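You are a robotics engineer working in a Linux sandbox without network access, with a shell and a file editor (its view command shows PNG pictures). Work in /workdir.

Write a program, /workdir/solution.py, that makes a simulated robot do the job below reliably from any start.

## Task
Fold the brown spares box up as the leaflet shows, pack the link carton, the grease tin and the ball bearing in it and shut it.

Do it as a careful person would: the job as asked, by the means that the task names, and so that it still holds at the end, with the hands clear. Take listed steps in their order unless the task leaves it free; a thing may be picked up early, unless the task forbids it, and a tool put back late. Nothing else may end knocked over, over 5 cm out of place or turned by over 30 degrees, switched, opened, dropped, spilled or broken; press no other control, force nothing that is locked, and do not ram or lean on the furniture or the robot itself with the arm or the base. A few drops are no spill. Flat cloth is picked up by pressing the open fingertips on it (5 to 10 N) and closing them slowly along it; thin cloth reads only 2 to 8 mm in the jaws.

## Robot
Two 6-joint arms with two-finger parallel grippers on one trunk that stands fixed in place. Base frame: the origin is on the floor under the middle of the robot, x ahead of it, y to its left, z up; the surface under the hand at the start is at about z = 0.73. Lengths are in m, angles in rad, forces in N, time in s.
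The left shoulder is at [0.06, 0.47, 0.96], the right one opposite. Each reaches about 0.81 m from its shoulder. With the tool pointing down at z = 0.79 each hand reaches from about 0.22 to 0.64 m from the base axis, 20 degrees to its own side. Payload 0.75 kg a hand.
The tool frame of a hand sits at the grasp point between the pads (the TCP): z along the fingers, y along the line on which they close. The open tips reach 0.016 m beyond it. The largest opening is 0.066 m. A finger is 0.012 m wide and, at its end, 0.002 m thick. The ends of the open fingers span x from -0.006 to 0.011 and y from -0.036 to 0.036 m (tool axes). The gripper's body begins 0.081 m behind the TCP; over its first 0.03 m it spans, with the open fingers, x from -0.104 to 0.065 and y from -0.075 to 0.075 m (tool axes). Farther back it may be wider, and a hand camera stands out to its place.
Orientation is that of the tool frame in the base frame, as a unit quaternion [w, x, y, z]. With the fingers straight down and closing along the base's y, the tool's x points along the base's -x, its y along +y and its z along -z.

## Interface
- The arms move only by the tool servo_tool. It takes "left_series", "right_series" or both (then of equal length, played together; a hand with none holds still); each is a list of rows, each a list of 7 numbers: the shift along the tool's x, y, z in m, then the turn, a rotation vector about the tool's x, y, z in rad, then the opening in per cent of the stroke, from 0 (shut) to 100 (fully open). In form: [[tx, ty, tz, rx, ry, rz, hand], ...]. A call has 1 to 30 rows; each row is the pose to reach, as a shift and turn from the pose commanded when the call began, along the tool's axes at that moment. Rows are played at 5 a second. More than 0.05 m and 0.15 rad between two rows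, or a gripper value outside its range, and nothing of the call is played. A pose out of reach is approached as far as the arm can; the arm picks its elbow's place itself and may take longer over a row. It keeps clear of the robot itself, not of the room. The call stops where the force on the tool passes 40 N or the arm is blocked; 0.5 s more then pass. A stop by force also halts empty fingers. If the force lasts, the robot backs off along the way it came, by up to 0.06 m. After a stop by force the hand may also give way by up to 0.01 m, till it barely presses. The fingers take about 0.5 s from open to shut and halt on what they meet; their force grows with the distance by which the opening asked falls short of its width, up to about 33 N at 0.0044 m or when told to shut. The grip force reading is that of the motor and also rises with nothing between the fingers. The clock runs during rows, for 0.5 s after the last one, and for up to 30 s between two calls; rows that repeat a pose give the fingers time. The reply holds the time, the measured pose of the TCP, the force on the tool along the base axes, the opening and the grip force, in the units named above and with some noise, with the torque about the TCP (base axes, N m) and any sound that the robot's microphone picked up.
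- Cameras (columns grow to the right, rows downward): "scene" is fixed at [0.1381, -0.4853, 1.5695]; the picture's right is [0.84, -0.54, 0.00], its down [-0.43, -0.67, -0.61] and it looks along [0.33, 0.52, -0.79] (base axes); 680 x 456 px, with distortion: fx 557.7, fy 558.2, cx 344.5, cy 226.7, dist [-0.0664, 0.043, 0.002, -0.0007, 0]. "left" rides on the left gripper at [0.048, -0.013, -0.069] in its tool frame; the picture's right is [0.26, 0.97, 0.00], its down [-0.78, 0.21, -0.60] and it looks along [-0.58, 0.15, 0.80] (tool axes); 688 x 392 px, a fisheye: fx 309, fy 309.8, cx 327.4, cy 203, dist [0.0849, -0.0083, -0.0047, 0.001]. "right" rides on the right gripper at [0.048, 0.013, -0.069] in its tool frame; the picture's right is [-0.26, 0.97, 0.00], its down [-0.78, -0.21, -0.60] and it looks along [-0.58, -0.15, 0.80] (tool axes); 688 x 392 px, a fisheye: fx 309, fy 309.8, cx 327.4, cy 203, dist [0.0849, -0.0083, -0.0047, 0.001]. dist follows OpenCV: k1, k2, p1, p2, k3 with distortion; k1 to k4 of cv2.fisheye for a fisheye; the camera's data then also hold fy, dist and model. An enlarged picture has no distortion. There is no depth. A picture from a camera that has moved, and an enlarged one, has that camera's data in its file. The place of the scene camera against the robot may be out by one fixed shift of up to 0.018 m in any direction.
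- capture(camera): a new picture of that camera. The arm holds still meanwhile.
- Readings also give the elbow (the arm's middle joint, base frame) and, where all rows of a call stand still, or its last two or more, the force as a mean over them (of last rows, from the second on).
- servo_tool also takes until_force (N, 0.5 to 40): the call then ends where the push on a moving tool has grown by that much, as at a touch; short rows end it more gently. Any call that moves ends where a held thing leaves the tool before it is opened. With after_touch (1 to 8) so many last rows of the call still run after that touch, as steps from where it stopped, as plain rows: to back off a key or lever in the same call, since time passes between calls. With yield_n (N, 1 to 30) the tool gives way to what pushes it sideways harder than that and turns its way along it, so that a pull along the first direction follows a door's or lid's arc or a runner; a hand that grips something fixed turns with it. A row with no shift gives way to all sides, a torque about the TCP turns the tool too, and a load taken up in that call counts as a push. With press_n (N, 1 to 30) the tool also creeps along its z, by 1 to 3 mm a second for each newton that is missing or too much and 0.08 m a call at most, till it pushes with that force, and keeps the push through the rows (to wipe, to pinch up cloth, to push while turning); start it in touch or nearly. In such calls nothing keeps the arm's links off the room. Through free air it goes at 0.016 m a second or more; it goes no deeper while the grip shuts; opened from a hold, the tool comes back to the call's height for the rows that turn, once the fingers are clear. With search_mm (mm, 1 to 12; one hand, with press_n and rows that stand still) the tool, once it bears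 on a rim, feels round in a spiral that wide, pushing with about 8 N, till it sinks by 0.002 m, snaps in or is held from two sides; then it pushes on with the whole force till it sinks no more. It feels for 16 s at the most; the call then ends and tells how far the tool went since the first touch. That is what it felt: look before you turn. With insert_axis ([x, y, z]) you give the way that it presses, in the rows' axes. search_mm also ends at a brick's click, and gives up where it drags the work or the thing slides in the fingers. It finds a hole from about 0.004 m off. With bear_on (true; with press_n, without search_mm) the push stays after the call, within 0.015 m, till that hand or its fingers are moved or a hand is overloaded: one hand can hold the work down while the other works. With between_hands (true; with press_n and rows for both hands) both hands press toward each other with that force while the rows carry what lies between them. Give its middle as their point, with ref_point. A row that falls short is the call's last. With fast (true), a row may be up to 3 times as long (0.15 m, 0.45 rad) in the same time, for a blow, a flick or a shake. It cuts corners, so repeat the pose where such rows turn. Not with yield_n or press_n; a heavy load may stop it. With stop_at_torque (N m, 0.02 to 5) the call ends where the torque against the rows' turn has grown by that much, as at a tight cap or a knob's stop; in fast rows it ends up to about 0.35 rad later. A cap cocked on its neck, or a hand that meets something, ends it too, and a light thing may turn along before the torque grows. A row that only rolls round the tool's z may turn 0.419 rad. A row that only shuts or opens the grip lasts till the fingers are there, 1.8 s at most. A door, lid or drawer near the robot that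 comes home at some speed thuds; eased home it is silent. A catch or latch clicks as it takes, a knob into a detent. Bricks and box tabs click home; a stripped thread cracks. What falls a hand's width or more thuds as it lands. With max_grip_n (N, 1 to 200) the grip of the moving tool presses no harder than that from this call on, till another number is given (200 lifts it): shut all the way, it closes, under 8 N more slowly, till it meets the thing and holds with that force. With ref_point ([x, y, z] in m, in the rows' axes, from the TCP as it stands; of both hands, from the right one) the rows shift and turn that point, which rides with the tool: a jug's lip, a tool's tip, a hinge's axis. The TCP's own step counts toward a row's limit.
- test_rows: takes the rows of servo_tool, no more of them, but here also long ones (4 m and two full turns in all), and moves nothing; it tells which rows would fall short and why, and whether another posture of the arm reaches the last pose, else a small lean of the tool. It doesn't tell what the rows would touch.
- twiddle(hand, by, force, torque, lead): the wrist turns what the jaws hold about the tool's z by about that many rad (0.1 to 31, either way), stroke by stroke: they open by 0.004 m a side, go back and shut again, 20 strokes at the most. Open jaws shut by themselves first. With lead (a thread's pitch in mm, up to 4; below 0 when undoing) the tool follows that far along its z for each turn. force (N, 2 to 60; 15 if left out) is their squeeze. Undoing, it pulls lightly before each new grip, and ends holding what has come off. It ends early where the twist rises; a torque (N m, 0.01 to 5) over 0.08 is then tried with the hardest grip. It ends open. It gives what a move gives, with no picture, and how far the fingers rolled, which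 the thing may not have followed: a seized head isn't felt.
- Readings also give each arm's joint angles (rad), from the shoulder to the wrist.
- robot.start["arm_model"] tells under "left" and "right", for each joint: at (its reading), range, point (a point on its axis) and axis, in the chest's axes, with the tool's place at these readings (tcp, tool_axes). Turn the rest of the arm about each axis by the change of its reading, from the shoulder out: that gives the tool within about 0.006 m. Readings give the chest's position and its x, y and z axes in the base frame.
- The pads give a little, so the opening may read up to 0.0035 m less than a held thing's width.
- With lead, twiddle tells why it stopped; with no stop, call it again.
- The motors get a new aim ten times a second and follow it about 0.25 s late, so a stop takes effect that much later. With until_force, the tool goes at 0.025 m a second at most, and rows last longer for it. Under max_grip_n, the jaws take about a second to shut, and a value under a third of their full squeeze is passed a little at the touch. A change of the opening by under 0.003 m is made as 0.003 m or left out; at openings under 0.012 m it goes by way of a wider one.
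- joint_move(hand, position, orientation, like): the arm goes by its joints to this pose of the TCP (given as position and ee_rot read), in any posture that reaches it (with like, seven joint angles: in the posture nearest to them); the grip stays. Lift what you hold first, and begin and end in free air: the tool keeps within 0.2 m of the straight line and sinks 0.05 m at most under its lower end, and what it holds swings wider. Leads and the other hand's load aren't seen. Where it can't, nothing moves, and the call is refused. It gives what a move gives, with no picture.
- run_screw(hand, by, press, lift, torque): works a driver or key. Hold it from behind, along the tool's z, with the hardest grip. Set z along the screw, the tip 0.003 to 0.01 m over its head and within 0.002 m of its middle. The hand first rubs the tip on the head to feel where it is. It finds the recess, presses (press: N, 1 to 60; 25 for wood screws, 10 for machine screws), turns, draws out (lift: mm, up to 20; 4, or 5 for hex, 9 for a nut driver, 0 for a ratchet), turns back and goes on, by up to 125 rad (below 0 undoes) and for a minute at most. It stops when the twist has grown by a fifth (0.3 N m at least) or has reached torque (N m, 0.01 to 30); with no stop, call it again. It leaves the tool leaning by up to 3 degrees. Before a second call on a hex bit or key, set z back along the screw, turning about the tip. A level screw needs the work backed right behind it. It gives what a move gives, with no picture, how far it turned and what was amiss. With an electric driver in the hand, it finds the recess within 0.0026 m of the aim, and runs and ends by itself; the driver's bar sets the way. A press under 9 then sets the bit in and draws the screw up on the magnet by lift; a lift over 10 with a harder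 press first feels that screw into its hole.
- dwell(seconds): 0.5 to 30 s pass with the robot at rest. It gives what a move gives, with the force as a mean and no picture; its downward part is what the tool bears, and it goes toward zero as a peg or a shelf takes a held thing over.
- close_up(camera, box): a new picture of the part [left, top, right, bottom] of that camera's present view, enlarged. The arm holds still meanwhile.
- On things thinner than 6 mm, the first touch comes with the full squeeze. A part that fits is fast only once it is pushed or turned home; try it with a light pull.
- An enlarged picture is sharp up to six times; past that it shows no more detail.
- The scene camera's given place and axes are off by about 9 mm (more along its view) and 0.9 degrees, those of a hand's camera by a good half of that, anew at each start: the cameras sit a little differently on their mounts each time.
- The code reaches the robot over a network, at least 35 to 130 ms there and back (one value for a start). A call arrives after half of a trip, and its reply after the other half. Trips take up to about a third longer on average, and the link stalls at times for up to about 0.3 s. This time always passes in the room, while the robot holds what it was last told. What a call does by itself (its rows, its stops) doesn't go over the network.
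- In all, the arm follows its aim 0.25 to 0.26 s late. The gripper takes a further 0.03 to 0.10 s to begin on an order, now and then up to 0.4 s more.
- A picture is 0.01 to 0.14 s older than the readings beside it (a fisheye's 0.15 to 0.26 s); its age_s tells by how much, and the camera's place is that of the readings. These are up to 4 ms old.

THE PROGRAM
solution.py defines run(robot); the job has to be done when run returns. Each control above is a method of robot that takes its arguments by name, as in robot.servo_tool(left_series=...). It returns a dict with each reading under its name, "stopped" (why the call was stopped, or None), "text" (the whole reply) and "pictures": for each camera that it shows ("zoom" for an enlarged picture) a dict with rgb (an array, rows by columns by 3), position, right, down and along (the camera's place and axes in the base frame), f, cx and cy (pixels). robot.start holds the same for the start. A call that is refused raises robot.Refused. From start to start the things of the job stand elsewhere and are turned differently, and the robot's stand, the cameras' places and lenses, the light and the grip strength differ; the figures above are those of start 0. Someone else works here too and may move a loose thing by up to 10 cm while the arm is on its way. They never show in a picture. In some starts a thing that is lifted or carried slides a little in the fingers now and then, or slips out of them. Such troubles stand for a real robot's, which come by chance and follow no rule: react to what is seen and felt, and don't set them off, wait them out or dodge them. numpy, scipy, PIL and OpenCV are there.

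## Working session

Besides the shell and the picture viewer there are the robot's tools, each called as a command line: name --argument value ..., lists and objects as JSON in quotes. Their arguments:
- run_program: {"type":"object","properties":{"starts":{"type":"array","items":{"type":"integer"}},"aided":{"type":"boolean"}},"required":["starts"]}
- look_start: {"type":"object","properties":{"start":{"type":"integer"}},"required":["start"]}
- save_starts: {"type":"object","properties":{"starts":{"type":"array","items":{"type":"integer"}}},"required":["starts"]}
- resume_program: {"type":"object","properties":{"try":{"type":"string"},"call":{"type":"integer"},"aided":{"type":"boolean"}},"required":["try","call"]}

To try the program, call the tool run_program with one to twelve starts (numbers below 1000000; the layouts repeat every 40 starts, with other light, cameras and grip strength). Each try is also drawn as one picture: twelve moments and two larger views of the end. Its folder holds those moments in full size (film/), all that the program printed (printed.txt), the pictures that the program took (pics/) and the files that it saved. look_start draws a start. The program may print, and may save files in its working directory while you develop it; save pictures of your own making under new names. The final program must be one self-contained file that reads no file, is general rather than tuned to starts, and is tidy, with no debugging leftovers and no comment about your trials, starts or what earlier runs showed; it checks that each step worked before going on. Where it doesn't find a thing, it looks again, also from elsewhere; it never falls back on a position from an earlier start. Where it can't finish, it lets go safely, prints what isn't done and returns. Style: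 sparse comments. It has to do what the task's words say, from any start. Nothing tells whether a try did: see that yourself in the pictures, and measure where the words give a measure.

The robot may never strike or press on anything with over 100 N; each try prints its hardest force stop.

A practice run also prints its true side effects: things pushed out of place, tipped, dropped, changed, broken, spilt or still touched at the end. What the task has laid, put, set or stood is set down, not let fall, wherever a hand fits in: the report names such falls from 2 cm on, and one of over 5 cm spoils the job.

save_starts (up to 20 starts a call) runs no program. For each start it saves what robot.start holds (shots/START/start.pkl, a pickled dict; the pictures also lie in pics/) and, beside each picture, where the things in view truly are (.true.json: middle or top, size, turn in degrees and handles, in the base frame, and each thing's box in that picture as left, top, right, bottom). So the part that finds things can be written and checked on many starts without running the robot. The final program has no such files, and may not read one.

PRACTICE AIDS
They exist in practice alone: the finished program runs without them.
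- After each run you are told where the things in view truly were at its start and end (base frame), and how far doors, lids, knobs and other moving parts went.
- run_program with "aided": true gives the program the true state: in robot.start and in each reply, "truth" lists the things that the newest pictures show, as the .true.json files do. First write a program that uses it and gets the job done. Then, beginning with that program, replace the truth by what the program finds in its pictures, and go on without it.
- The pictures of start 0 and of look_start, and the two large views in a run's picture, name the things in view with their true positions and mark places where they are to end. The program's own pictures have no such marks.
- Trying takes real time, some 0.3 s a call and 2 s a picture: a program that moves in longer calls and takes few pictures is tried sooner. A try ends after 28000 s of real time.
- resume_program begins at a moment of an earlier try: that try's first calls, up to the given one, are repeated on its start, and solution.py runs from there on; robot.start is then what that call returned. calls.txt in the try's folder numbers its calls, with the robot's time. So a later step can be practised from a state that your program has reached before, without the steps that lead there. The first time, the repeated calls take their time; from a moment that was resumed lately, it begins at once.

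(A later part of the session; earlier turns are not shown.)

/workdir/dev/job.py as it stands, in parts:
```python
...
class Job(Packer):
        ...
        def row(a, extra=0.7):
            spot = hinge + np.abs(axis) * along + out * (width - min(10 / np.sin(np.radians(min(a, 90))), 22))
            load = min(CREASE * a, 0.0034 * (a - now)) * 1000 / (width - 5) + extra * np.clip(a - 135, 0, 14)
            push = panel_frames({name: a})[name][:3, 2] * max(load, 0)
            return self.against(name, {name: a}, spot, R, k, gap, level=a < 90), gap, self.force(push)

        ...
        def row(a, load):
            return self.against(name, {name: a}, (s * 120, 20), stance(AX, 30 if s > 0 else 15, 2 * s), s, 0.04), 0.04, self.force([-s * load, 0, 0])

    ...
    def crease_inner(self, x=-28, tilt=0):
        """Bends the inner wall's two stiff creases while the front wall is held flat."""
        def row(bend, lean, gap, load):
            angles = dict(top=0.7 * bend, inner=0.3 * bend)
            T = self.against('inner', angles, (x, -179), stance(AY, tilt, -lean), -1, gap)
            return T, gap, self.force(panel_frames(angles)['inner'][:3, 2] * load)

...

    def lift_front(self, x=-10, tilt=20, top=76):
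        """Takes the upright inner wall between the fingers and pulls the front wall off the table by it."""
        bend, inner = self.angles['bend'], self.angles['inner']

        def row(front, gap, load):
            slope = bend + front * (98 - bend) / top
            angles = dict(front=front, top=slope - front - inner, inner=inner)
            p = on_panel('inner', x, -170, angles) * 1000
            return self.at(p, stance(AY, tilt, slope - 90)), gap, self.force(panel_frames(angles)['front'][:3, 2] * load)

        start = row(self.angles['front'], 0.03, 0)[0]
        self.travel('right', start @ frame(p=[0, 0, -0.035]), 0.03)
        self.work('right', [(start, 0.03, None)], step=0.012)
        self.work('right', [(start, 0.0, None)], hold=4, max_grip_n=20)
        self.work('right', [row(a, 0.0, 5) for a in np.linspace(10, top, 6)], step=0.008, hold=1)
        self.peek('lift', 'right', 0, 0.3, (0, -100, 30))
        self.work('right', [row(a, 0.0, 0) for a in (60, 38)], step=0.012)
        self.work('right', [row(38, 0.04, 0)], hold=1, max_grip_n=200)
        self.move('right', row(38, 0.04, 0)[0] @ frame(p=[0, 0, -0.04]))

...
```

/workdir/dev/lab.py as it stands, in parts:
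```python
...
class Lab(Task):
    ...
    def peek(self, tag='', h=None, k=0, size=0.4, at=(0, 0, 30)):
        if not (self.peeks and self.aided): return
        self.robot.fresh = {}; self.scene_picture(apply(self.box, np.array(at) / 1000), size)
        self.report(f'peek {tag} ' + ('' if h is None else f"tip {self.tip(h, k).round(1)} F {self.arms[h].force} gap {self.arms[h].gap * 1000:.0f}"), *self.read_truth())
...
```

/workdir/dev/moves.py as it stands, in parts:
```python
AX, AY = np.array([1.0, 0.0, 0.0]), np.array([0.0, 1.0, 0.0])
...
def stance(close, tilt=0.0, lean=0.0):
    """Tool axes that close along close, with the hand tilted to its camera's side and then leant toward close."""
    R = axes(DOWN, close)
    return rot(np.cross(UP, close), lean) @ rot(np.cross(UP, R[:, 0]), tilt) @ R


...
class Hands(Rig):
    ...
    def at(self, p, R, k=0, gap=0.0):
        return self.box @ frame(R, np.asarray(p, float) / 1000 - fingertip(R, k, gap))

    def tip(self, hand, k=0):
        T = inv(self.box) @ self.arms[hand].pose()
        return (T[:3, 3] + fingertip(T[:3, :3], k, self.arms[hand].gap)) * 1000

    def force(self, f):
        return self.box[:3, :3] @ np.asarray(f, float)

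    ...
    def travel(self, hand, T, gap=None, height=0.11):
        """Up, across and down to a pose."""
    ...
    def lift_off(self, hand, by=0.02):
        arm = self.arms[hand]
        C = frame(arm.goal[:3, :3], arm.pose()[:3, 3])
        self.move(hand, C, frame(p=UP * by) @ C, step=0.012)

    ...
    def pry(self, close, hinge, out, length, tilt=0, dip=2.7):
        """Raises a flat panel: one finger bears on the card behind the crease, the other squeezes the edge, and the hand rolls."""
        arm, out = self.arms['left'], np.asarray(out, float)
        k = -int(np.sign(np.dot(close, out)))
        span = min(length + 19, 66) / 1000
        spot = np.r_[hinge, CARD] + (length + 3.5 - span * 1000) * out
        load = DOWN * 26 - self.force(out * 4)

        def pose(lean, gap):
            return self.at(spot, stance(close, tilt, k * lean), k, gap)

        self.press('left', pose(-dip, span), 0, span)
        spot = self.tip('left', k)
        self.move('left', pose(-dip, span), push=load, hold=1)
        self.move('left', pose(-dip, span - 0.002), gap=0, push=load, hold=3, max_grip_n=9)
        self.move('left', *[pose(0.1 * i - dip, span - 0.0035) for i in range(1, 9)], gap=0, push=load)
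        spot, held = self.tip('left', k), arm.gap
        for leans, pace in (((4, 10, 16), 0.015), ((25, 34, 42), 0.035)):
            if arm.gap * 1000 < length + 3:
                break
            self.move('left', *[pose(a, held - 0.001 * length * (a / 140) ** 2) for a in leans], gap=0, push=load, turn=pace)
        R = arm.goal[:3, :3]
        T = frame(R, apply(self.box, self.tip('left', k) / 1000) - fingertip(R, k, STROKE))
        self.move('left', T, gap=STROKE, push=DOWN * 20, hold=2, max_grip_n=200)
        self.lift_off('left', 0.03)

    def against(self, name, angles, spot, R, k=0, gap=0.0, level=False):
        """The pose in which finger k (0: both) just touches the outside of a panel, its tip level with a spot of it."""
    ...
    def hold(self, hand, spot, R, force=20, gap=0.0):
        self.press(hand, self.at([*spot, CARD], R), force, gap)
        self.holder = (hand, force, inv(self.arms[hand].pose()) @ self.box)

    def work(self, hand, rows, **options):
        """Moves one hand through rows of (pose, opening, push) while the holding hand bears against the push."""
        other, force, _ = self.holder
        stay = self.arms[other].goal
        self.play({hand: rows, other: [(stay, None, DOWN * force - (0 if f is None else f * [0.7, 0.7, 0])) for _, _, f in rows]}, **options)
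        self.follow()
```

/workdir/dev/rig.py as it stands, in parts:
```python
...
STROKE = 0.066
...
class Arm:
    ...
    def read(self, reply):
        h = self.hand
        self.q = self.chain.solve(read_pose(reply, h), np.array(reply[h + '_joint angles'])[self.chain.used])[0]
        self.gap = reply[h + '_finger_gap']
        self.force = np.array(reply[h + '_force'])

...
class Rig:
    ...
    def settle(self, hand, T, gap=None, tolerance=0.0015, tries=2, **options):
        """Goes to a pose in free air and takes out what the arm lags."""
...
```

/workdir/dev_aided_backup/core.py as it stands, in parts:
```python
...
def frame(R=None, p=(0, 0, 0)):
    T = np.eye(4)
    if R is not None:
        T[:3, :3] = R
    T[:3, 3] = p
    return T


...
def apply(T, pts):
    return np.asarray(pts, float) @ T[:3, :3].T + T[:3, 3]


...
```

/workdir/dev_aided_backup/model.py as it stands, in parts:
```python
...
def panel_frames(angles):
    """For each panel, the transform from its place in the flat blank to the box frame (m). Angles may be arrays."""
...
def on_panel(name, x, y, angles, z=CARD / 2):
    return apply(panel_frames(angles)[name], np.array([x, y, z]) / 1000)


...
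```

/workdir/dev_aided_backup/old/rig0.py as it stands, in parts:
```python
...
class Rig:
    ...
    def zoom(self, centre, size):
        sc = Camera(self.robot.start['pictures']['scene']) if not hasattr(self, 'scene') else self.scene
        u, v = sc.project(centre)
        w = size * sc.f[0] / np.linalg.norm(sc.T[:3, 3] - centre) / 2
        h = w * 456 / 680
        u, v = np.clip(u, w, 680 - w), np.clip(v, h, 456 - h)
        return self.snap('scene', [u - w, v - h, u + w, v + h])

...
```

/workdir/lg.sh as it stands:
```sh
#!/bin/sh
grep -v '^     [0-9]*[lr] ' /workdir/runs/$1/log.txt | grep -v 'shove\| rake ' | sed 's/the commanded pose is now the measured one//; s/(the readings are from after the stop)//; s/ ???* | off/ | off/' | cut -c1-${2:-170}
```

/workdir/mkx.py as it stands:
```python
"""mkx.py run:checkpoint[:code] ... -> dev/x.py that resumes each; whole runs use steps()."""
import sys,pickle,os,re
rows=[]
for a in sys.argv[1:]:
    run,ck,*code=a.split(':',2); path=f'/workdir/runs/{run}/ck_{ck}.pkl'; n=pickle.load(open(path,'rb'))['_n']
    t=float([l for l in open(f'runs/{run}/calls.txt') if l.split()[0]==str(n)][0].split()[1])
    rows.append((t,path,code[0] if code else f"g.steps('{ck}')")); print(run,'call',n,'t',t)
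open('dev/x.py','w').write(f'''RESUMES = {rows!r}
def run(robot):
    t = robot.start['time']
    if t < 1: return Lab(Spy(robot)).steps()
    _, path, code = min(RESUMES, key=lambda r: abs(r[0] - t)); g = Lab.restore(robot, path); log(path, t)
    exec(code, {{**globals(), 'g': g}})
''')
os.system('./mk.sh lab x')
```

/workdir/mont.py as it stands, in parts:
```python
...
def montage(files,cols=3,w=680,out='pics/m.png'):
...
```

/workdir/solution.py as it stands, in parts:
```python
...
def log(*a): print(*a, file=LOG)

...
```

```bash
cd /workdir; for s in 1 9 14 20 26; do echo == $s; ./lg.sh 078_start$s 200 | grep -v 'fit 0.[89]\|held thing' | grep -A1 'crease the inner\|TROUBLE\|heard' | grep -v '^--'| cut -c1-150; ./lg.sh 078_start$s 200 | grep '#[1-9]\|STOP\|MOVED\|CARRY\|edges' | cut -c1-200; done
```

```text
== 1
[180 343s] TROUBLE stopped in row 1 (left hand): the force on the tool passed its limit at 42 N ; 
[190 360s]   look (0.402 0.178 -2) | side+=20 | off -12 3 -1.0
[330 662s] crease the inner wall #0
[338 683s]   peek top tip [ -34.3 -109.4   37.1] F [ -6.  -13.3  12.7] gap 15 | fear-=73 inner=45 top=90 | off 1 -1 0.2
[396 786s] TROUBLE the right hand cannot reach [0.382 0.021 0.766]
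[411 813s]   look (0.410 0.098 -1) WRONG bend:124/179 | inner=105 | off 1 -1 0.2
  TEXT 424 heard: click, click
[427 856s]   peek out tip [-47.2 -63.   70.4] F [ 0.2  0.7 -1.5] gap 25 | inner=101 top=78 | off 2 -1 0.3
[691 1357s] TROUBLE stopped in row 1 (left hand): the force on the tool passed its limit at 40 N ; 
[701 1373s]   look (0.407 -0.096 1) | wing+=26 | off -2 -2 1.2
[42 77s] edges [ 0.296 -0.264] views [('r', 92, 2.2)]
[154 282s] prise up the side- #1
  STOP left before [0.494, 0.1656, 0.7611] [7.9, -3.5, 20.7] after [0.4906, 0.1666, 0.7578] [-1.8, 0.8, 3.0] [0.778, 0.712, 0.0, 1.778, -1.4, 0.456, 0.459] [[0.002, 0.006, 0.002, -0.002, 0.001, 0.002,
  STOP right before [0.2771, -0.5303, 1.0031] [-1.3, 0.5, -0.2] after [0.2772, -0.5303, 1.0031] [0.1, 0.1, -0.2] [-0.213, -0.45, 0.0, 2.201, -0.066, 1.358, -0.206] [[0]]
[411 813s] roll the inner wall in #1
[558 1094s] CARRY stopped in row 7 (right hand): the held thing left the tool; 
[607 1186s] slide the box to its place #1
[657 1290s] prise up the wing+ #1
  STOP left before [0.4827, 0.1312, 0.7578] [6.3, -1.8, 21.0] after [0.4827, 0.1324, 0.7589] [-1.9, 1.3, 4.8] [0.857, 0.757, 0.0, 1.677, -1.264, 0.543, 0.407] [[0.001, 0.011, 0.001, -0.004, -0.002, -0
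  STOP right before [0.2796, -0.5297, 1.0028] [-0.5, 1.1, -0.8] after [0.2795, -0.5297, 1.0029] [-0.4, 0.7, 0.0] [-0.208, -0.442, 0.0, 2.197, -0.068, 1.354, -0.197] [[0]]
== 9
[158 299s] TROUBLE stopped in row 2 (left hand): the force on the tool passed its limit at 40 N ; 
[168 316s]   look (0.402 0.176 1) | side+=20 | off -10 1 -0.7
[299 600s] crease the inner wall #0
[299 600s] prise up the bend #0
  TEXT 426 heard: click, click
[441 896s]   look (0.410 0.103 -2) WRONG bend:189/179 | inner=99 top=80 | off 1 4 -0.1
[42 75s] edges [ 0.252 -0.308] views [('l', 161, 7.4), ('l', 165, 5.5), ('r', 177, 5.7)]
  STOP left before [0.4935, 0.1778, 0.7607] [7.2, -1.4, 21.3] after [0.491, 0.1783, 0.7577] [0.9, 0.2, 3.4] [0.775, 0.71, 0.0, 1.775, -1.321, 0.501, 0.468] [[0.001, 0.007, 0.001, -0.003, -0.001, 0.0, 
  STOP right before [0.2692, -0.5187, 1.0004] [-0.9, -0.2, 0.3] after [0.2692, -0.5187, 1.0005] [0.1, -0.6, -0.9] [-0.25, -0.457, 0.0, 2.215, 0.021, 1.391, -0.169] [[0]]
[592 1190s] prise up the wing- #1
[609 1227s] prise up the wing- #2
== 14
[373 772s] crease the inner wall #0
[383 794s]   peek top tip [ -34.9 -108.8   34.9] F [-1.1 -3.6  3.8] gap 15 | fear+=74 fear-=74 inner=38 top=97 | off 0 -1 0.0
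  TEXT 440 heard: click, click
[443 901s]   peek out tip [-43.9 -58.8  86.6] F [ 2.4  4.4 -2.8] gap 25 | inner=100 top=79 | off 2 -2 0.2
[42 78s] edges [ 0.304 -0.364] views [('l', 216, 5.9), ('l', 190, 5.8)]
[100 172s] slide the box to its place #1
[273 566s] fold the back ears in #1
== 20
  TEXT 187 heard: thud
[195 365s]   look (0.368 0.203 15) | side+=18 | off -41 31 15.8
[346 687s] crease the inner wall #0
[357 710s]   peek top tip [ -33.9 -109.3   35.7] F [ -3.8 -10.6   8.9] gap 15 | fear+=73 inner=45 top=90 | off -1 0 1.1
  TEXT 423 heard: click, click
[446 856s]   look (0.416 0.092 -0) WRONG bend:123/179 | inner=97 top=82 | off 2 -0 0.2
[42 78s] edges [ 0.244 -0.264] views [('l', 138, 5.2), ('l', 140, 8.0)]
== 26
[157 294s] TROUBLE stopped in row 1 (left hand): the force on the tool passed its limit at 40 N ; 
[167 311s]   look (0.417 0.172 -1) | side-=21 | off 9 1 1.1
[313 631s] crease the inner wall #0
[322 652s]   peek top tip [ -35.  -110.4   35.5] F [ -7.2 -15.5  14.8] gap 15 | inner=44 top=92 | off -0 -3 1.6
  TEXT 379 heard: click, click
[382 759s]   peek out tip [-44.7 -53.9  95.2] F [-0.5  0.3 -1.9] gap 25 | fear+=90 fear-=90 top=78 | off 2 -3 0.5
[42 81s] edges [ 0.3  -0.26] views [('l', 166, 5.2), ('l', 179, 5.8)]
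  STOP left before [0.3312, 0.1665, 0.766] [-6.0, 0.6, 23.9] after [0.332, 0.1682, 0.763] [1.1, -0.6, -1.7] [0.634, 0.899, 0.0, 1.356, 0.424, 1.517, -1.121] [[0.0, -0.007, 0.004, 0.009, 0.011, -0.009,
  STOP right before [0.2748, -0.5283, 1.0003] [-0.9, 0.6, -0.7] after [0.2748, -0.5281, 1.0005] [0.7, -0.4, 0.0] [-0.223, -0.456, 0.0, 2.213, -0.047, 1.354, -0.183] [[0]]
```

```bash
cd /workdir; cat mont.py | head -30; ls runs/077_start7/ | grep 'v020\|v019'; ls runs/078_start20/ | grep 'v018'; awk '/prise up the side\+ #0/{f=1} f&&/^     [0-9]+l|TEXT/{print} /checkpoint fold_sides/{exit}' runs/078_start20/log.txt | tail -6 | cut -c1-170;  awk '/prise up the side\+ #0/{f=1} f&&/^     [0-9]+l|TEXT/{print} /checkpoint fold_sides/{exit}' runs/078_start14/log.txt | tail -4 | cut -c1-170; python3 -c "
import cv2,numpy as np,glob
a=cv2.imread(glob.glob('runs/077_start7/v0201_*.png')[0]); b=cv2.imread(glob.glob('runs/078_start20/v0186_*.png')[0])
print(a.shape,b.shape); cv2.imwrite('pics/m.png',np.hstack([a,b]))"
```

```text
import sys,cv2,numpy as np,glob
def montage(files,cols=3,w=680,out='pics/m.png'):
    ims=[]
    for f in files:
        i=cv2.imread(f) if isinstance(f,str) else f
        i=cv2.resize(i,(w,int(i.shape[0]*w/i.shape[1])),interpolation=cv2.INTER_AREA)
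        if isinstance(f,str): cv2.putText(i,f.split('/')[-1][:-4],(4,16),0,0.5,(0,255,255),1)
        ims.append(i)
    rows=[]
    for r in range(0,len(ims),cols):
        row=ims[r:r+cols]; h=max(i.shape[0] for i in row)
        row=[np.pad(i,((0,h-i.shape[0]),(0,0),(0,0))) for i in row]
        row+= [np.zeros((h,w,3),np.uint8)]*(cols-len(row))
        rows.append(np.hstack(row))
    cv2.imwrite(out,np.vstack(rows))
if __name__=='__main__':
    run=sorted(glob.glob(f'runs/*{sys.argv[1]}_start*'))[-1] if sys.argv[1]!='-' else sorted(glob.glob('runs/*'))[-1]
    fs=sorted(f for f in glob.glob(run+'/pics/*.png') if not f.split('/')[-1].startswith('000'))
    sel=sys.argv[2] if len(sys.argv)>2 else ':'
    cols=int(sys.argv[3]) if len(sys.argv)>3 else 3
    w=int(sys.argv[4]) if len(sys.argv)>4 else 600
    if len(sys.argv)>5: fs=[f for f in fs if sys.argv[5] in f.split('/')[-1]]
    fs=eval(f'fs[{sel}]') if ':' in sel else [fs[int(i)] for i in sel.split(',')]
    montage(fs,cols,w)
v0201_zoom.pkl
v0201_zoom.png
v0204_left.pkl
v0204_left.png
v0205_right.pkl
v0205_right.png
v0208_left.pkl
v0208_left.png
v0209_right.pkl
v0209_right.png
v0186_zoom.pkl
v0186_zoom.png
v0189_left.pkl
v0189_left.png
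     181l 72.1,-0.3,3.1 / 132.1,-0.4,1.1 g60.0/7 F11,-4,22 d1,1,-0 r-0.0,-0.2,0.0
     182l 71.4,-0.1,3.6 / 127.9,0.0,19.4 g58.7/8 F7,-2,24 d-1,0,0 r0.4,-0.1,-0.1
     183l 70.7,0.1,4.2 / 111.4,0.2,40.6 g54.5/7 F7,-2,22 d-2,0,1 r0.2,0.0,-0.1
     184l 69.7,1.6,4.0 / 117.5,0.2,47.0 g64.3/0 F-2,1,18 d-2,1,-1 r-0.1,0.1,1.2
     185l 68.0,2.0,31.5 / 117.0,1.5,75.7 g66.0/0 F2,-2,-4 d-1,1,-2 r-0.1,-0.2,0.4
  TEXT 187 heard: thud
     188l 68.7,0.3,3.8 / 127.5,0.5,20.3 g61.1/7 F8,-2,26 d-1,0,-0 r0.3,0.0,-0.2
     189l 68.5,0.1,4.9 / 110.7,0.2,42.2 g56.3/6 F6,-2,23 d-1,0,0 r0.5,-0.0,-0.1
     190l 68.8,1.7,4.5 / 116.6,1.7,47.1 g64.0/0 F-0,1,17 d-0,2,-1 r0.3,-0.0,0.0
     191l 68.7,1.6,33.9 / 117.4,1.4,77.8 g65.6/0 F2,-2,-3 d0,-0,-0 r-0.1,-0.0,0.1
(455, 680, 3) (455, 680, 3)
```

View /workdir/pics/m.png

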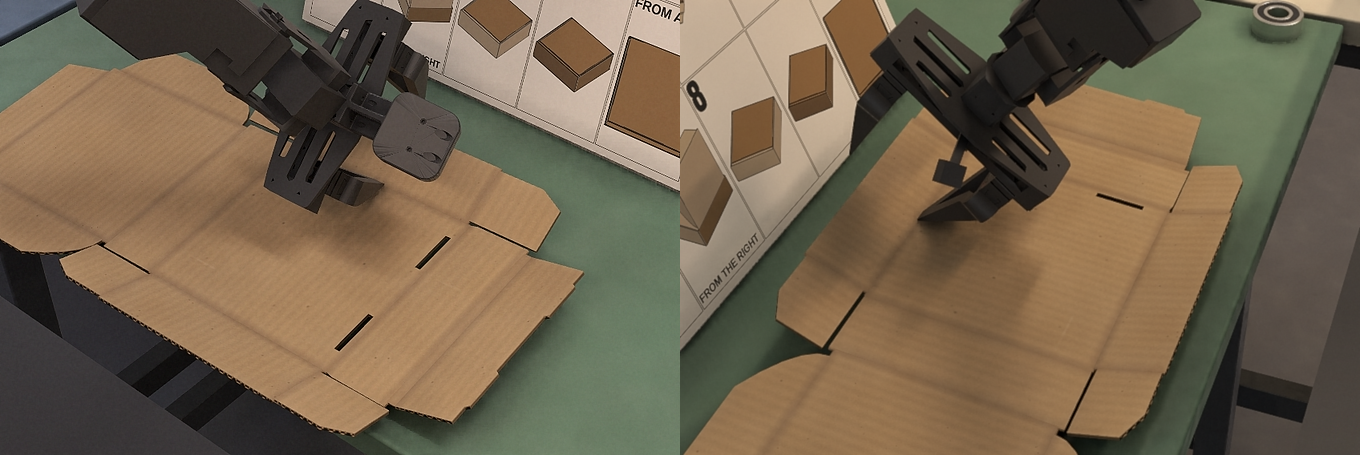

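```bash
cd /workdir; python3 - <<'E'
p='dev/job.py'; s=open(p).read()
old=s[s.index("        def row(bend, lean, gap, load):\n            angles = dict(top=0.7"):s.index("    def lift_front")]
new='''        def row(bend, lean, gap, reach, load, pull):
            angles = dict(top=0.7 * bend, inner=0.3 * bend)
            T = self.against('inner', angles, (x, -reach), stance(AY, tilt, -lean), -1, gap)
            return T, gap, self.force(panel_frames(angles)['inner'][:3, :3] @ [0, -pull, load])

        self.hold('left', (10, -108), stance(AX, 42), 25)
        edge = on_panel('inner', 0, -190, self.angles, 0) * 1000
        R = stance(AY, tilt, -32)
        self.travel('right', self.at([x, edge[1] - 9, 12], R, -1, STROKE), STROKE)
        self.settle('right', self.at([x, edge[1] - 7, 2], R, -1, STROKE))
        under = self.at([x, edge[1] + 0.6 * edge[2], 2], R, -1, STROKE), STROKE, None
        path = [(30, 36, 0.06, 179, 2, 0), (45, 42, 0.045, 174, 3, 0), (60, 46, 0.03, 168, 4, 0), (70, 48, 0.022, 171, 5, 3), (85, 48, 0.018, 173, 6, 4),
                (100, 48, 0.015, 175, 6.5, 4), (120, 48, 0.015, 177, 7, 4), (135, 48, 0.015, 179, 8, 4)]
        self.work('right', [under] + [row(*p) for p in path[:3]], step=0.008)
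        self.peek('60', 'right', -1, 0.3, (0, -100, 30))
        self.work('right', [row(*p) for p in path[3:6]], step=0.008)
        self.peek('100', 'right', -1, 0.3, (0, -100, 30))
        self.work('right', [row(*p) for p in path[6:]], step=0.008, hold=2)
        self.peek('top', 'right', -1, 0.3, (0, -100, 30))
        self.work('right', [row(bend, 48, gap, 179, 0, 0) for bend, gap in ((110, 0.015), (80, 0.018), (55, 0.03))], step=0.012)

'''
s=s.replace(old,new); open(p,'w').write(s)
p='dev/moves.py'; s=open(p).read()
s=s.replace("""        R = arm.goal[:3, :3]
        T = frame(R, apply(self.box, self.tip('left', k) / 1000)""","""        self.peek('rolled', 'left', -k, 0.16, [*(hinge + out[:2] * 20), 25])
        R = arm.goal[:3, :3]
        T = frame(R, apply(self.box, self.tip('left', k) / 1000)""")
s=s.replace("""        self.lift_off('left', 0.03)
""","""        self.peek('opened', 'left', -k, 0.16, [*(hinge + out[:2] * 20), 25])
        self.lift_off('left', 0.03)
        self.peek('lifted', 'left', -k, 0.16, [*(hinge + out[:2] * 20), 25])
""")
open(p,'w').write(s)
E
C="g.hoped=dict(bend=68); g.crease_inner(); g.survey()"
P="g.hoped={'side+':25}; g.pry(*PRISING['side+']); g.survey()"
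grep -n 'prise up the side+' runs/078_start20/log.txt; ls runs/078_start20/ck_1*; python3 mkx.py "078_start33:fold_front:$C" "078_start2:fold_front:$C" "078_start38:fold_front:$C" "077_start7:189:$P"
```

```text
50:[162 291s] prise up the side+ #0
runs/078_start20/ck_105.pkl
runs/078_start20/ck_127.pkl
runs/078_start20/ck_145.pkl
runs/078_start20/ck_162.pkl
runs/078_start20/ck_175.pkl
runs/078_start20/ck_195.pkl
built
078_start33 call 312 t 649.7
078_start2 call 334 t 681.4
078_start38 call 351 t 734.6
077_start7 call 189 t 378.4
```

resume_program --try "078_start33" --call 312 --aided true

```text
start 33: the program ran to its end; ended at 688 s after 21 calls; force stops 0; side effects: none; picture: runs/079_start33/film.png
truly, at the start (base frame, m): brown spares box middle [0.409, 0.002, 0.731], turned 20.0 degrees; link carton middle [0.621, -0.299, 0.739], turned -25.0 degrees; brown spares box inside top [0.409, 0.004, 0.733], turned 20.0 degrees; grease tin middle [0.455, -0.3, 0.739], turned 28.0 degrees; ball bearing middle [0.293, -0.247, 0.739], turned -70.0 degrees; brown spares box back wall middle [0.371, 0.107, 0.731], turned to -0.0 degrees (shut 90.0, open 0.0); brown spares box left back ear middle [0.271, 0.07, 0.731], turned to 0.0 degrees (shut 90.0, open 0.0); wheel fork middle [0.404, -0.539, 0.751], turned -88.0 degrees; brown spares box left side middle [0.309, -0.034, 0.731], turned to 0.0 degrees (shut 90.0, open 0.0); brown spares box lid middle [0.334, 0.207, 0.731], turned to 0.0 degrees (shut 90.0, open 0.0); brown spares box right back ear middle [0.471, 0.144, 0.731], turned to 0.0 degrees (shut 90.0, open 0.0); brown spares box left lid wing middle [0.243, 0.177, 0.731], turned to 0.0 degrees (shut 90.0, open 0.0);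 brown spares box right side middle [0.51, 0.039, 0.731], turned to -0.0 degrees (shut 90.0, open 0.0); wheel fork middle [0.274, -0.537, 0.751], turned -92.0 degrees; wheel fork middle [0.404, -0.609, 0.751], turned -93.0 degrees; brown spares box front wall middle [0.448, -0.103, 0.731], turned to -0.0 degrees (shut 90.0, open 0.0)
truly, at the end (base frame, m): brown spares box middle [0.403, 0.098, 0.732], turned 2.0 degrees; link carton middle [0.534, -0.23, 0.739], turned -25.0 degrees; brown spares box inside top [0.403, 0.1, 0.733], turned 2.0 degrees; grease tin middle [0.455, -0.3, 0.739], turned 28.0 degrees; ball bearing middle [0.293, -0.247, 0.739], turned -70.0 degrees; wheel fork middle [0.274, -0.537, 0.751], turned -92.0 degrees; wheel fork middle [0.274, -0.611, 0.751], turned -87.0 degrees; polish bottle middle [0.4, 0.568, 0.77], turned -90.0 degrees; felt wheel middle [0.322, 0.604, 0.739], turned 90.0 degrees; wheel fork middle [0.404, -0.539, 0.751], turned -88.0 degrees; compound bar middle [0.405, 0.639, 0.766], turned -98.0 degrees; wheel fork middle [0.404, -0.609, 0.751], turned -93.0 degrees; felt wheel middle [0.322, 0.687, 0.739], turned 90.0 degrees; brown spares box lid flap middle [0.389, 0.418, 0.732], turned to 0.1 degrees (shut 90.0, open 0.0); compound bar middle [0.405, 0.707, 0.766], turned -84.0 degrees; brown spares box left lid wing middle [0.297, 0.315, 0.732], turned to 0.3 degrees (shut 90.0, open 0.0)
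truly, parts that move: brown spares box back wall turns from 90 (shut) to 0 (open) degrees: -0 at the start, -1.2 to 0.1 on the way, -0 at the end; brown spares box left back ear turns from 90 (shut) to 0 (open) degrees: 0 at the start, -61.8 to 131.9 on the way, 67.6 at the end; brown spares box left side turns from 90 (shut) to 0 (open) degrees: 0 at the start, 0 to 155.7 on the way, 91.6 at the end; brown spares box lid turns from 90 (shut) to 0 (open) degrees: 0 at the start, -0.1 to 0.1 on the way, 0 at the end; brown spares box right back ear turns from 90 (shut) to 0 (open) degrees: 0 at the start, -72.5 to 140.2 on the way, 72.1 at the end; brown spares box left lid wing turns from 90 (shut) to 0 (open) degrees: 0 at the start, 0 to 0.3 on the way, 0.3 at the end; brown spares box right side turns from 90 (shut) to 0 (open) degrees: -0 at the start, -0 to 159.1 on the way, 92 at the end; brown spares box front wall turns from 90 (shut) to 0 (open) degrees: -0 at the start, -0.2 to 0.1 on the way, 0 at the end
```

resume_program --try "077_start7" --call 189 --aided true

```text
start 7: the program ran to its end; ended at 418 s after 20 calls; force stops 0; side effects: none; picture: runs/080_start7/film.png
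truly, at the start (base frame, m): brown spares box middle [0.455, 0.155, 0.731], turned 20.0 degrees; link carton middle [0.491, -0.114, 0.739], turned -174.0 degrees; brown spares box inside top [0.454, 0.156, 0.733], turned 20.0 degrees; grease tin middle [0.482, -0.203, 0.739], turned 105.0 degrees; ball bearing middle [0.363, -0.122, 0.739], turned 3.0 degrees; brown spares box left side middle [0.355, 0.118, 0.731], turned to 0.0 degrees (shut 90.0, open 0.0); brown spares box left front ear middle [0.394, 0.013, 0.731], turned to -0.0 degrees (shut 90.0, open 0.0); brown spares box left back ear middle [0.316, 0.222, 0.731], turned to 0.0 degrees (shut 90.0, open 0.0); brown spares box front wall middle [0.493, 0.05, 0.731], turned to -0.0 degrees (shut 90.0, open 0.0); brown spares box wall top middle [0.503, 0.023, 0.731], turned to -0.0 degrees (shut 90.0, open 0.0); brown spares box back wall middle [0.416, 0.26, 0.731], turned to -0.0 degrees (shut 90.0, open 0.0); wheel fork middle [0.454, -0.389, 0.751], turned -88.0 degrees; wheel fork middle [0.324, -0.387, 0.751], turned -92.0 degrees; brown spares box inner wall middle [0.513, -0.003, 0.731], turned to -0.0 degrees (shut 90.0, open 0.0); brown spares box right side middle [0.555, 0.192, 0.731], turned to -0.0 degrees (shut 90.0, open 0.0); brown spares box left lid wing middle [0.288, 0.329, 0.731], turned to 0.0 degrees (shut 90.0, open 0.0)
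truly, at the end (base frame, m): brown spares box middle [0.392, 0.179, 0.732], turned 2.0 degrees; link carton middle [0.565, -0.233, 0.739], turned -174.0 degrees; brown spares box inside top [0.392, 0.181, 0.733], turned 2.0 degrees; grease tin middle [0.482, -0.203, 0.739], turned 105.0 degrees; ball bearing middle [0.346, -0.23, 0.739], turned 3.0 degrees; wheel fork middle [0.324, -0.461, 0.751], turned -87.0 degrees; brown spares box lid flap middle [0.381, 0.499, 0.732], turned to 0.1 degrees (shut 90.0, open 0.0); brown spares box left lid wing middle [0.288, 0.397, 0.732], turned to 0.2 degrees (shut 90.0, open 0.0); wheel fork middle [0.324, -0.387, 0.751], turned -92.0 degrees; brown spares box lid middle [0.384, 0.397, 0.731], turned to 0.0 degrees (shut 90.0, open 0.0); wheel fork middle [0.454, -0.459, 0.751], turned -93.0 degrees; wheel fork middle [0.454, -0.389, 0.751], turned -88.0 degrees; brown spares box left back ear middle [0.283, 0.287, 0.74], turned to 0.0 degrees (shut 90.0, open 0.0); polish bottle middle [0.45, 0.718, 0.77], turned -90.0 degrees; felt wheel middle [0.372, 0.754, 0.739], turned 90.0 degrees; brown spares box right lid wing middle [0.481, 0.404, 0.732], turned to 0.1 degrees (shut 90.0, open 0.0)
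truly, parts that move: brown spares box left side turns from 90 (shut) to 0 (open) degrees: 0 at the start, 0 to 55.9 on the way, 21 at the end; brown spares box left front ear turns from 90 (shut) to 0 (open) degrees: -0 at the start, -0 to 0.1 on the way, 0 at the end; brown spares box left back ear turns from 90 (shut) to 0 (open) degrees: 0 at the start, 0 to 0 on the way, 0 at the end; brown spares box front wall turns from 90 (shut) to 0 (open) degrees: -0 at the start, -0.4 to 0.4 on the way, -0.4 at the end; brown spares box wall top turns from 90 (shut) to 0 (open) degrees: -0 at the start, -0 to 12.5 on the way, 0.4 at the end; brown spares box back wall turns from 90 (shut) to 0 (open) degrees: -0 at the start, -0 to 0.1 on the way, 0.1 at the end; brown spares box inner wall turns from 90 (shut) to 0 (open) degrees: -0 at the start, -0 to 42 on the way, 16.1 at the end; brown spares box right side turns from 90 (shut) to 0 (open) degrees: -0 at the start, -0 to 55.9 on the way, 24.2 at the end
```

```bash
cd /workdir; for r in $(ls runs | tail -2); do echo == $r; grep -v shove runs/$r/log.txt | cut -c1-170; done
```

```text
== 079_start33
/workdir/runs/078_start33/ck_fold_front.pkl 649.7
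[320 666s]   peek 60 tip [ -28.  -156.7   28. ] F [ 1.3 -3.6  2.1] gap 31 | inner=53 top=14 | off 0 -2 0.6
[322 668s]   peek 100 tip [ -32.9 -125.    47.1] F [-1.6 -4.8  2.2] gap 16 | inner=85 top=32 | off -0 -2 1.0
[324 670s]   peek top tip [ -36.  -106.7   37.4] F [ -4.5 -15.5  10.2] gap 16 | inner=113 top=28 | off 1 -2 0.4
[333 688s]     fit 0.96
[333 688s]   look (0.409 0.093 1) | inner=58 top=14 | off 1 -2 0.8
== 080_start7
/workdir/runs/077_start7/ck_189.pkl 378.4
     190l 69.5,-2.8,26.4 / 135.5,-2.9,23.0 g66.0/0 F0,-0,1 d1,-3,-2 r0.2,0.0,0.1
     191l 68.7,-2.6,8.9 / 134.6,-2.9,5.5 g66.0/0 F0,-0,1 d-0,-3,-1 r0.2,0.0,0.3
     192l 69.4,-0.4,9.8 / 135.3,-0.7,6.9 g66.0/0 F5,-3,-1 d0,-1,-0 r-0.2,-0.0,0.2
     193l 69.1,0.7,3.2 / 134.6,1.1,0.1 g65.6/0 F-6,3,6 d-0,1,2 r0.1,0.1,-0.3
     194l 69.1,0.7,3.6 / 133.7,1.0,0.5 g64.7/0 F9,-2,30 d-1,0,0 r0.0,-0.1,-0.3
     195l 68.9,0.9,3.5 / 132.4,1.2,0.5 g63.6/7 F10,-2,32 d-0,0,0 r0.0,-0.3,-0.3
     196l 68.7,0.9,3.6 / 132.2,1.1,1.7 g63.6/8 F10,-3,23 d0,0,0 r-0.1,-0.4,-0.2
     197l 67.8,0.7,3.8 / 127.4,1.2,20.8 g62.0/8 F11,-4,21 d-1,0,0 r0.1,-0.3,-0.5
     198l 66.1,1.2,5.0 / 108.5,1.5,42.4 g56.5/8 F7,-2,20 d-3,0,0 r0.5,-0.1,-0.3
[199 400s]   peek rolled tip [108.5   1.5  42.4] F [ 7.3 -2.2 19.9] gap 56 | side+=56 | off -3 -1 0.9
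     200l 64.4,4.2,4.3 / 112.2,3.0,46.6 g63.8/0 F2,-1,13 d-2,2,-1 r0.5,0.1,1.1
[201 402s]   peek opened tip [112.2   3.   46.6] F [ 2.  -1.3 13.1] gap 64 | side+=25 | off -19 4 -0.6
     202l 62.5,5.2,34.3 / 111.7,4.9,78.3 g66.0/0 F1,-2,-3 d-1,1,1 r0.1,-0.2,0.3
[203 404s]   peek lifted tip [111.7   4.9  78.3] F [ 1.4 -2.3 -2.8] gap 66 |  | off -21 3 0.9
[209 418s]     fit 0.94
[209 418s]   look (0.393 0.175 2) |  | off -21 3 0.9
```

```bash
cd /workdir; grep -A3 'crease the inner' runs/072_start*/log.txt | grep 'peek top' | cut -c1-170; python3 -c "
from mont import *
montage(sorted(glob.glob('runs/080_start7/v*zoom.png'))[:3]+sorted(glob.glob('runs/079_start33/v*zoom.png'))[:3],3,520)"
```

```text
runs/072_start2/log.txt-[428 786s]   peek top tip [ -36.8 -110.2   36.4] F [ -7.6 -11.8  11.5] gap 15 | fear+=73 fear-=73 inner=44 top=91 ??? | off -1 -1 0.9
runs/072_start25/log.txt-[345 652s]   peek top tip [ -34.1 -112.5   36.1] F [ -7.8 -17.5  14.9] gap 16 | inner=40 top=94 ???? | off -1 -2 0.9
runs/072_start38/log.txt-[333 629s]   peek top tip [ -33.5 -110.4   37. ] F [ -8.  -18.5  15.2] gap 15 | fear+=71 inner=40 top=94 ???? | off 0 -1 0.3
```

View /workdir/pics/m.png

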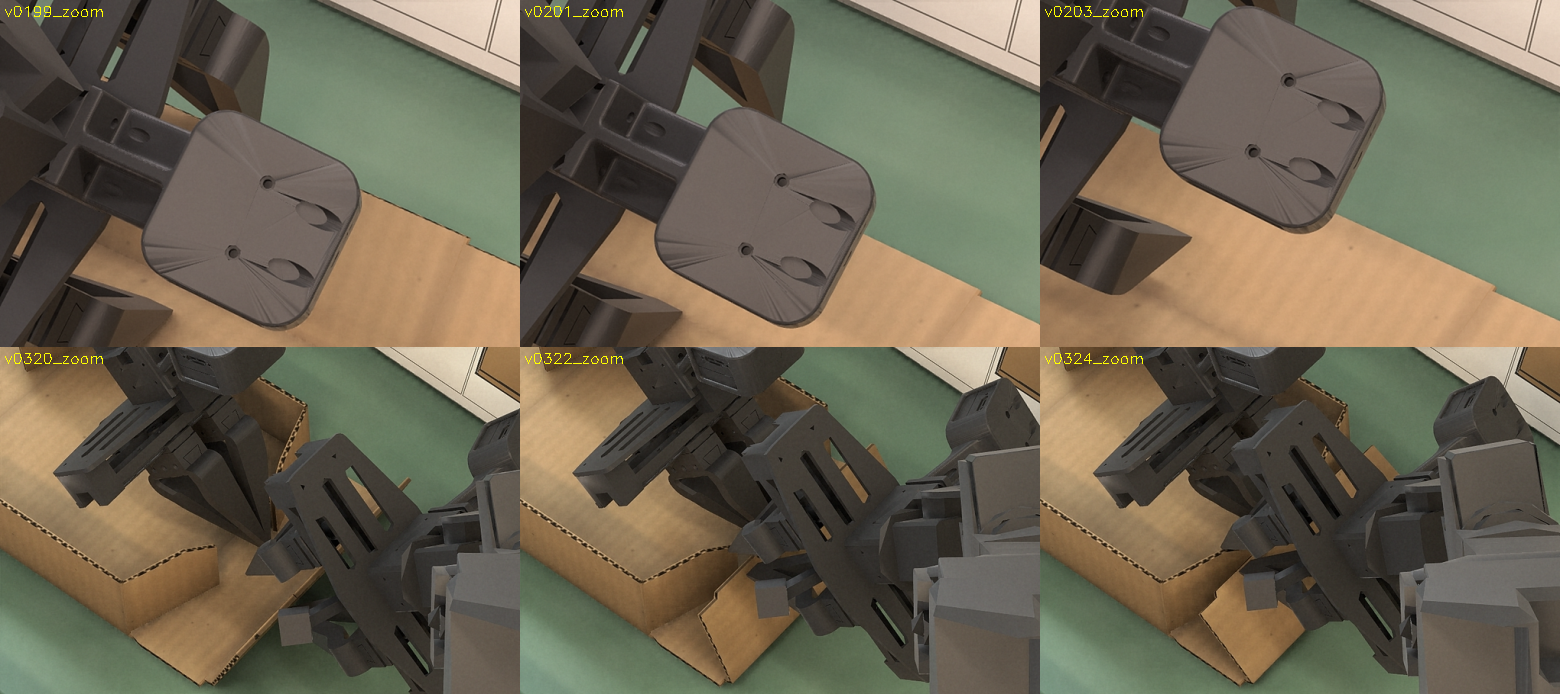

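```bash
cd /workdir; cat rv.py | head -20; python3 - <<'E'
import glob,pickle,re
for r in sorted(glob.glob('runs/072_start*')+glob.glob('runs/077*')+glob.glob('runs/078*')):
    L=open(r+'/log.txt').read().split('\n')
    try: i=next(k for k,l in enumerate(L) if 'crease the inner' in l)
    except StopIteration: continue
    j=next(k for k in range(i,len(L)) if 'peek top' in L[k])
    hist=[m for l in L[:j] for m in re.findall(r' (?:inner|top)=-?\d+',l)]
    est=[m for l in L[:j] for m in re.findall(r'bend:\d+',l)][-1:]
    pr=sum('prise up the bend' in l for l in L[:j])
    print(r[5:],pr,hist,est,re.findall(r'tip.*gap',L[j])[0],re.findall(r'(?:inner|top)=\d+',L[j]),L[j].split('off')[-1])
E
diff <(sed -n '/def crease_inner/,/def lift_front/p' dev_aided_backup/job.py) <(sed -n '/def crease_inner/,/def lift_front/p' dev/job.py) | head -5; grep -n "def crease_inner" -A18 runs/072_start38/solution.py 2>/dev/null | cut -c1-170; ls runs/072_start38 | grep -v '^v0\|^ck' 
```

```text
import pickle,sys
def views(run):
    out=[]
    with open(f'/workdir/runs/{run}/views.pkl','rb') as f:
        while True:
            try: out.append(pickle.load(f))
            except EOFError: return out
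if __name__=='__main__':
    for v in views(sys.argv[1]):
        if v['kind']=='box': print(v['n'],v['missing'],{k:round(a) for k,a in v['angles'].items() if abs(a)>1})
072_start2 0 [' inner=17'] [] tip [ -36.8 -110.2   36.4] F [ -7.6 -11.8  11.5] gap ['inner=44', 'top=91']  -1 -1 0.9
072_start25 0 [' inner=16'] [] tip [ -34.1 -112.5   36.1] F [ -7.8 -17.5  14.9] gap ['inner=40', 'top=94']  -1 -2 0.9
072_start38 0 [' inner=17'] [] tip [ -33.5 -110.4   37. ] F [ -8.  -18.5  15.2] gap ['inner=40', 'top=94']  0 -1 0.3
077_start7 1 [' inner=16'] ['bend:12'] tip [ -34.3 -111.7   34.4] F [ -8.2 -15.5  14.3] gap ['inner=39', 'top=97']  1 -3 1.3
078_start1 1 [' inner=17'] ['bend:11'] tip [ -34.3 -109.4   37.1] F [ -6.  -13.3  12.7] gap ['inner=45', 'top=90']  1 -1 0.2
078_start14 1 [' inner=15', ' top=3'] ['bend:12'] tip [ -34.9 -108.8   34.9] F [-1.1 -3.6  3.8] gap ['inner=38', 'top=97']  0 -1 0.0
078_start2 1 [' inner=19'] [] tip [ -34.9 -111.9   30.8] F [ -7.3 -12.    8.9] gap ['inner=113', 'top=28']  -1 -2 0.9
078_start20 1 [' inner=17'] ['bend:12'] tip [ -33.9 -109.3   35.7] F [ -3.8 -10.6   8.9] gap ['inner=45', 'top=90']  -1 0 1.1
078_start26 1 [' inner=17'] ['bend:11'] tip [ -35.  -110.4   35.5] F [ -7.2 -15.5  14.8] gap ['inner=44', 'top=92']  -0 -3 1.6
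078_start33 1 [' inner=21'] ['bend:12'] tip [ -34.1 -111.4   32.4] F [ -4.8 -13.    8.7] gap ['inner=114', 'top=27']  1 -2 0.3
078_start38 1 [' inner=19'] ['bend:14'] tip [ -34.7 -110.8   32.6] F [ -4.5 -11.    8. ] gap ['inner=110', 'top=30']  -2 0 1.2
078_start9 2 [' inner=14', ' top=2'] ['bend:9'] tip [ -33.6 -112.5   37.7] F [-10.1 -18.4  17.8] gap ['inner=33', 'top=99']  -0 -3 0.1
3c3
<         def row(bend, lean, gap, load):
---
>         def row(bend, lean, gap, reach, load, pull):
5,6c5,6
1130:    def crease_inner(self, x=-28, tilt=0):
1131-        """Bends the inner wall's two stiff creases while the front wall is held flat."""
1132-        def row(bend, lean, gap, load):
1133-            angles = dict(top=0.7 * bend, inner=0.3 * bend)
1134-            T = self.against('inner', angles, (x, -179), stance(AY, tilt, -lean), -1, gap)
1135-            return T, gap, self.force(panel_frames(angles)['inner'][:3, 2] * load)
1136-
1137-        self.hold('left', (10, -108), stance(AX, 42), 25)
1138-        edge = on_panel('inner', 0, -190, self.angles, 0) * 1000
1139-        R = stance(AY, tilt, -32)
1140-        self.travel('right', self.at([x, edge[1] - 9, 12], R, -1, STROKE), STROKE)
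1141-        self.settle('right', self.at([x, edge[1] - 7, 2], R, -1, STROKE))
1142-        under = self.at([x, edge[1] + 0.6 * edge[2], 2], R, -1, STROKE), STROKE, None
1143-        path = [(30, 36, 0.06, 2), (45, 42, 0.045, 3), (60, 46, 0.03, 4), (80, 48, 0.018, 5), (100, 48, 0.015, 6), (120, 48, 0.015, 7), (135, 48, 0.015, 8)]
1144-        self.work('right', [under] + [row(*p) for p in path], step=0.008, hold=2)
1145-        self.peek('top', 'right', -1, 0.3, (0, -100, 30))
1146-        self.work('right', [row(bend, 48, gap, 0) for bend, gap in ((110, 0.015), (80, 0.018), (55, 0.03))], step=0.012)
1147-
1148-    def lift_front(self, x=-10, tilt=20, top=76):
calls.txt
film
film.png
log.txt
pics
printed.txt
solution.py
views.pkl
```

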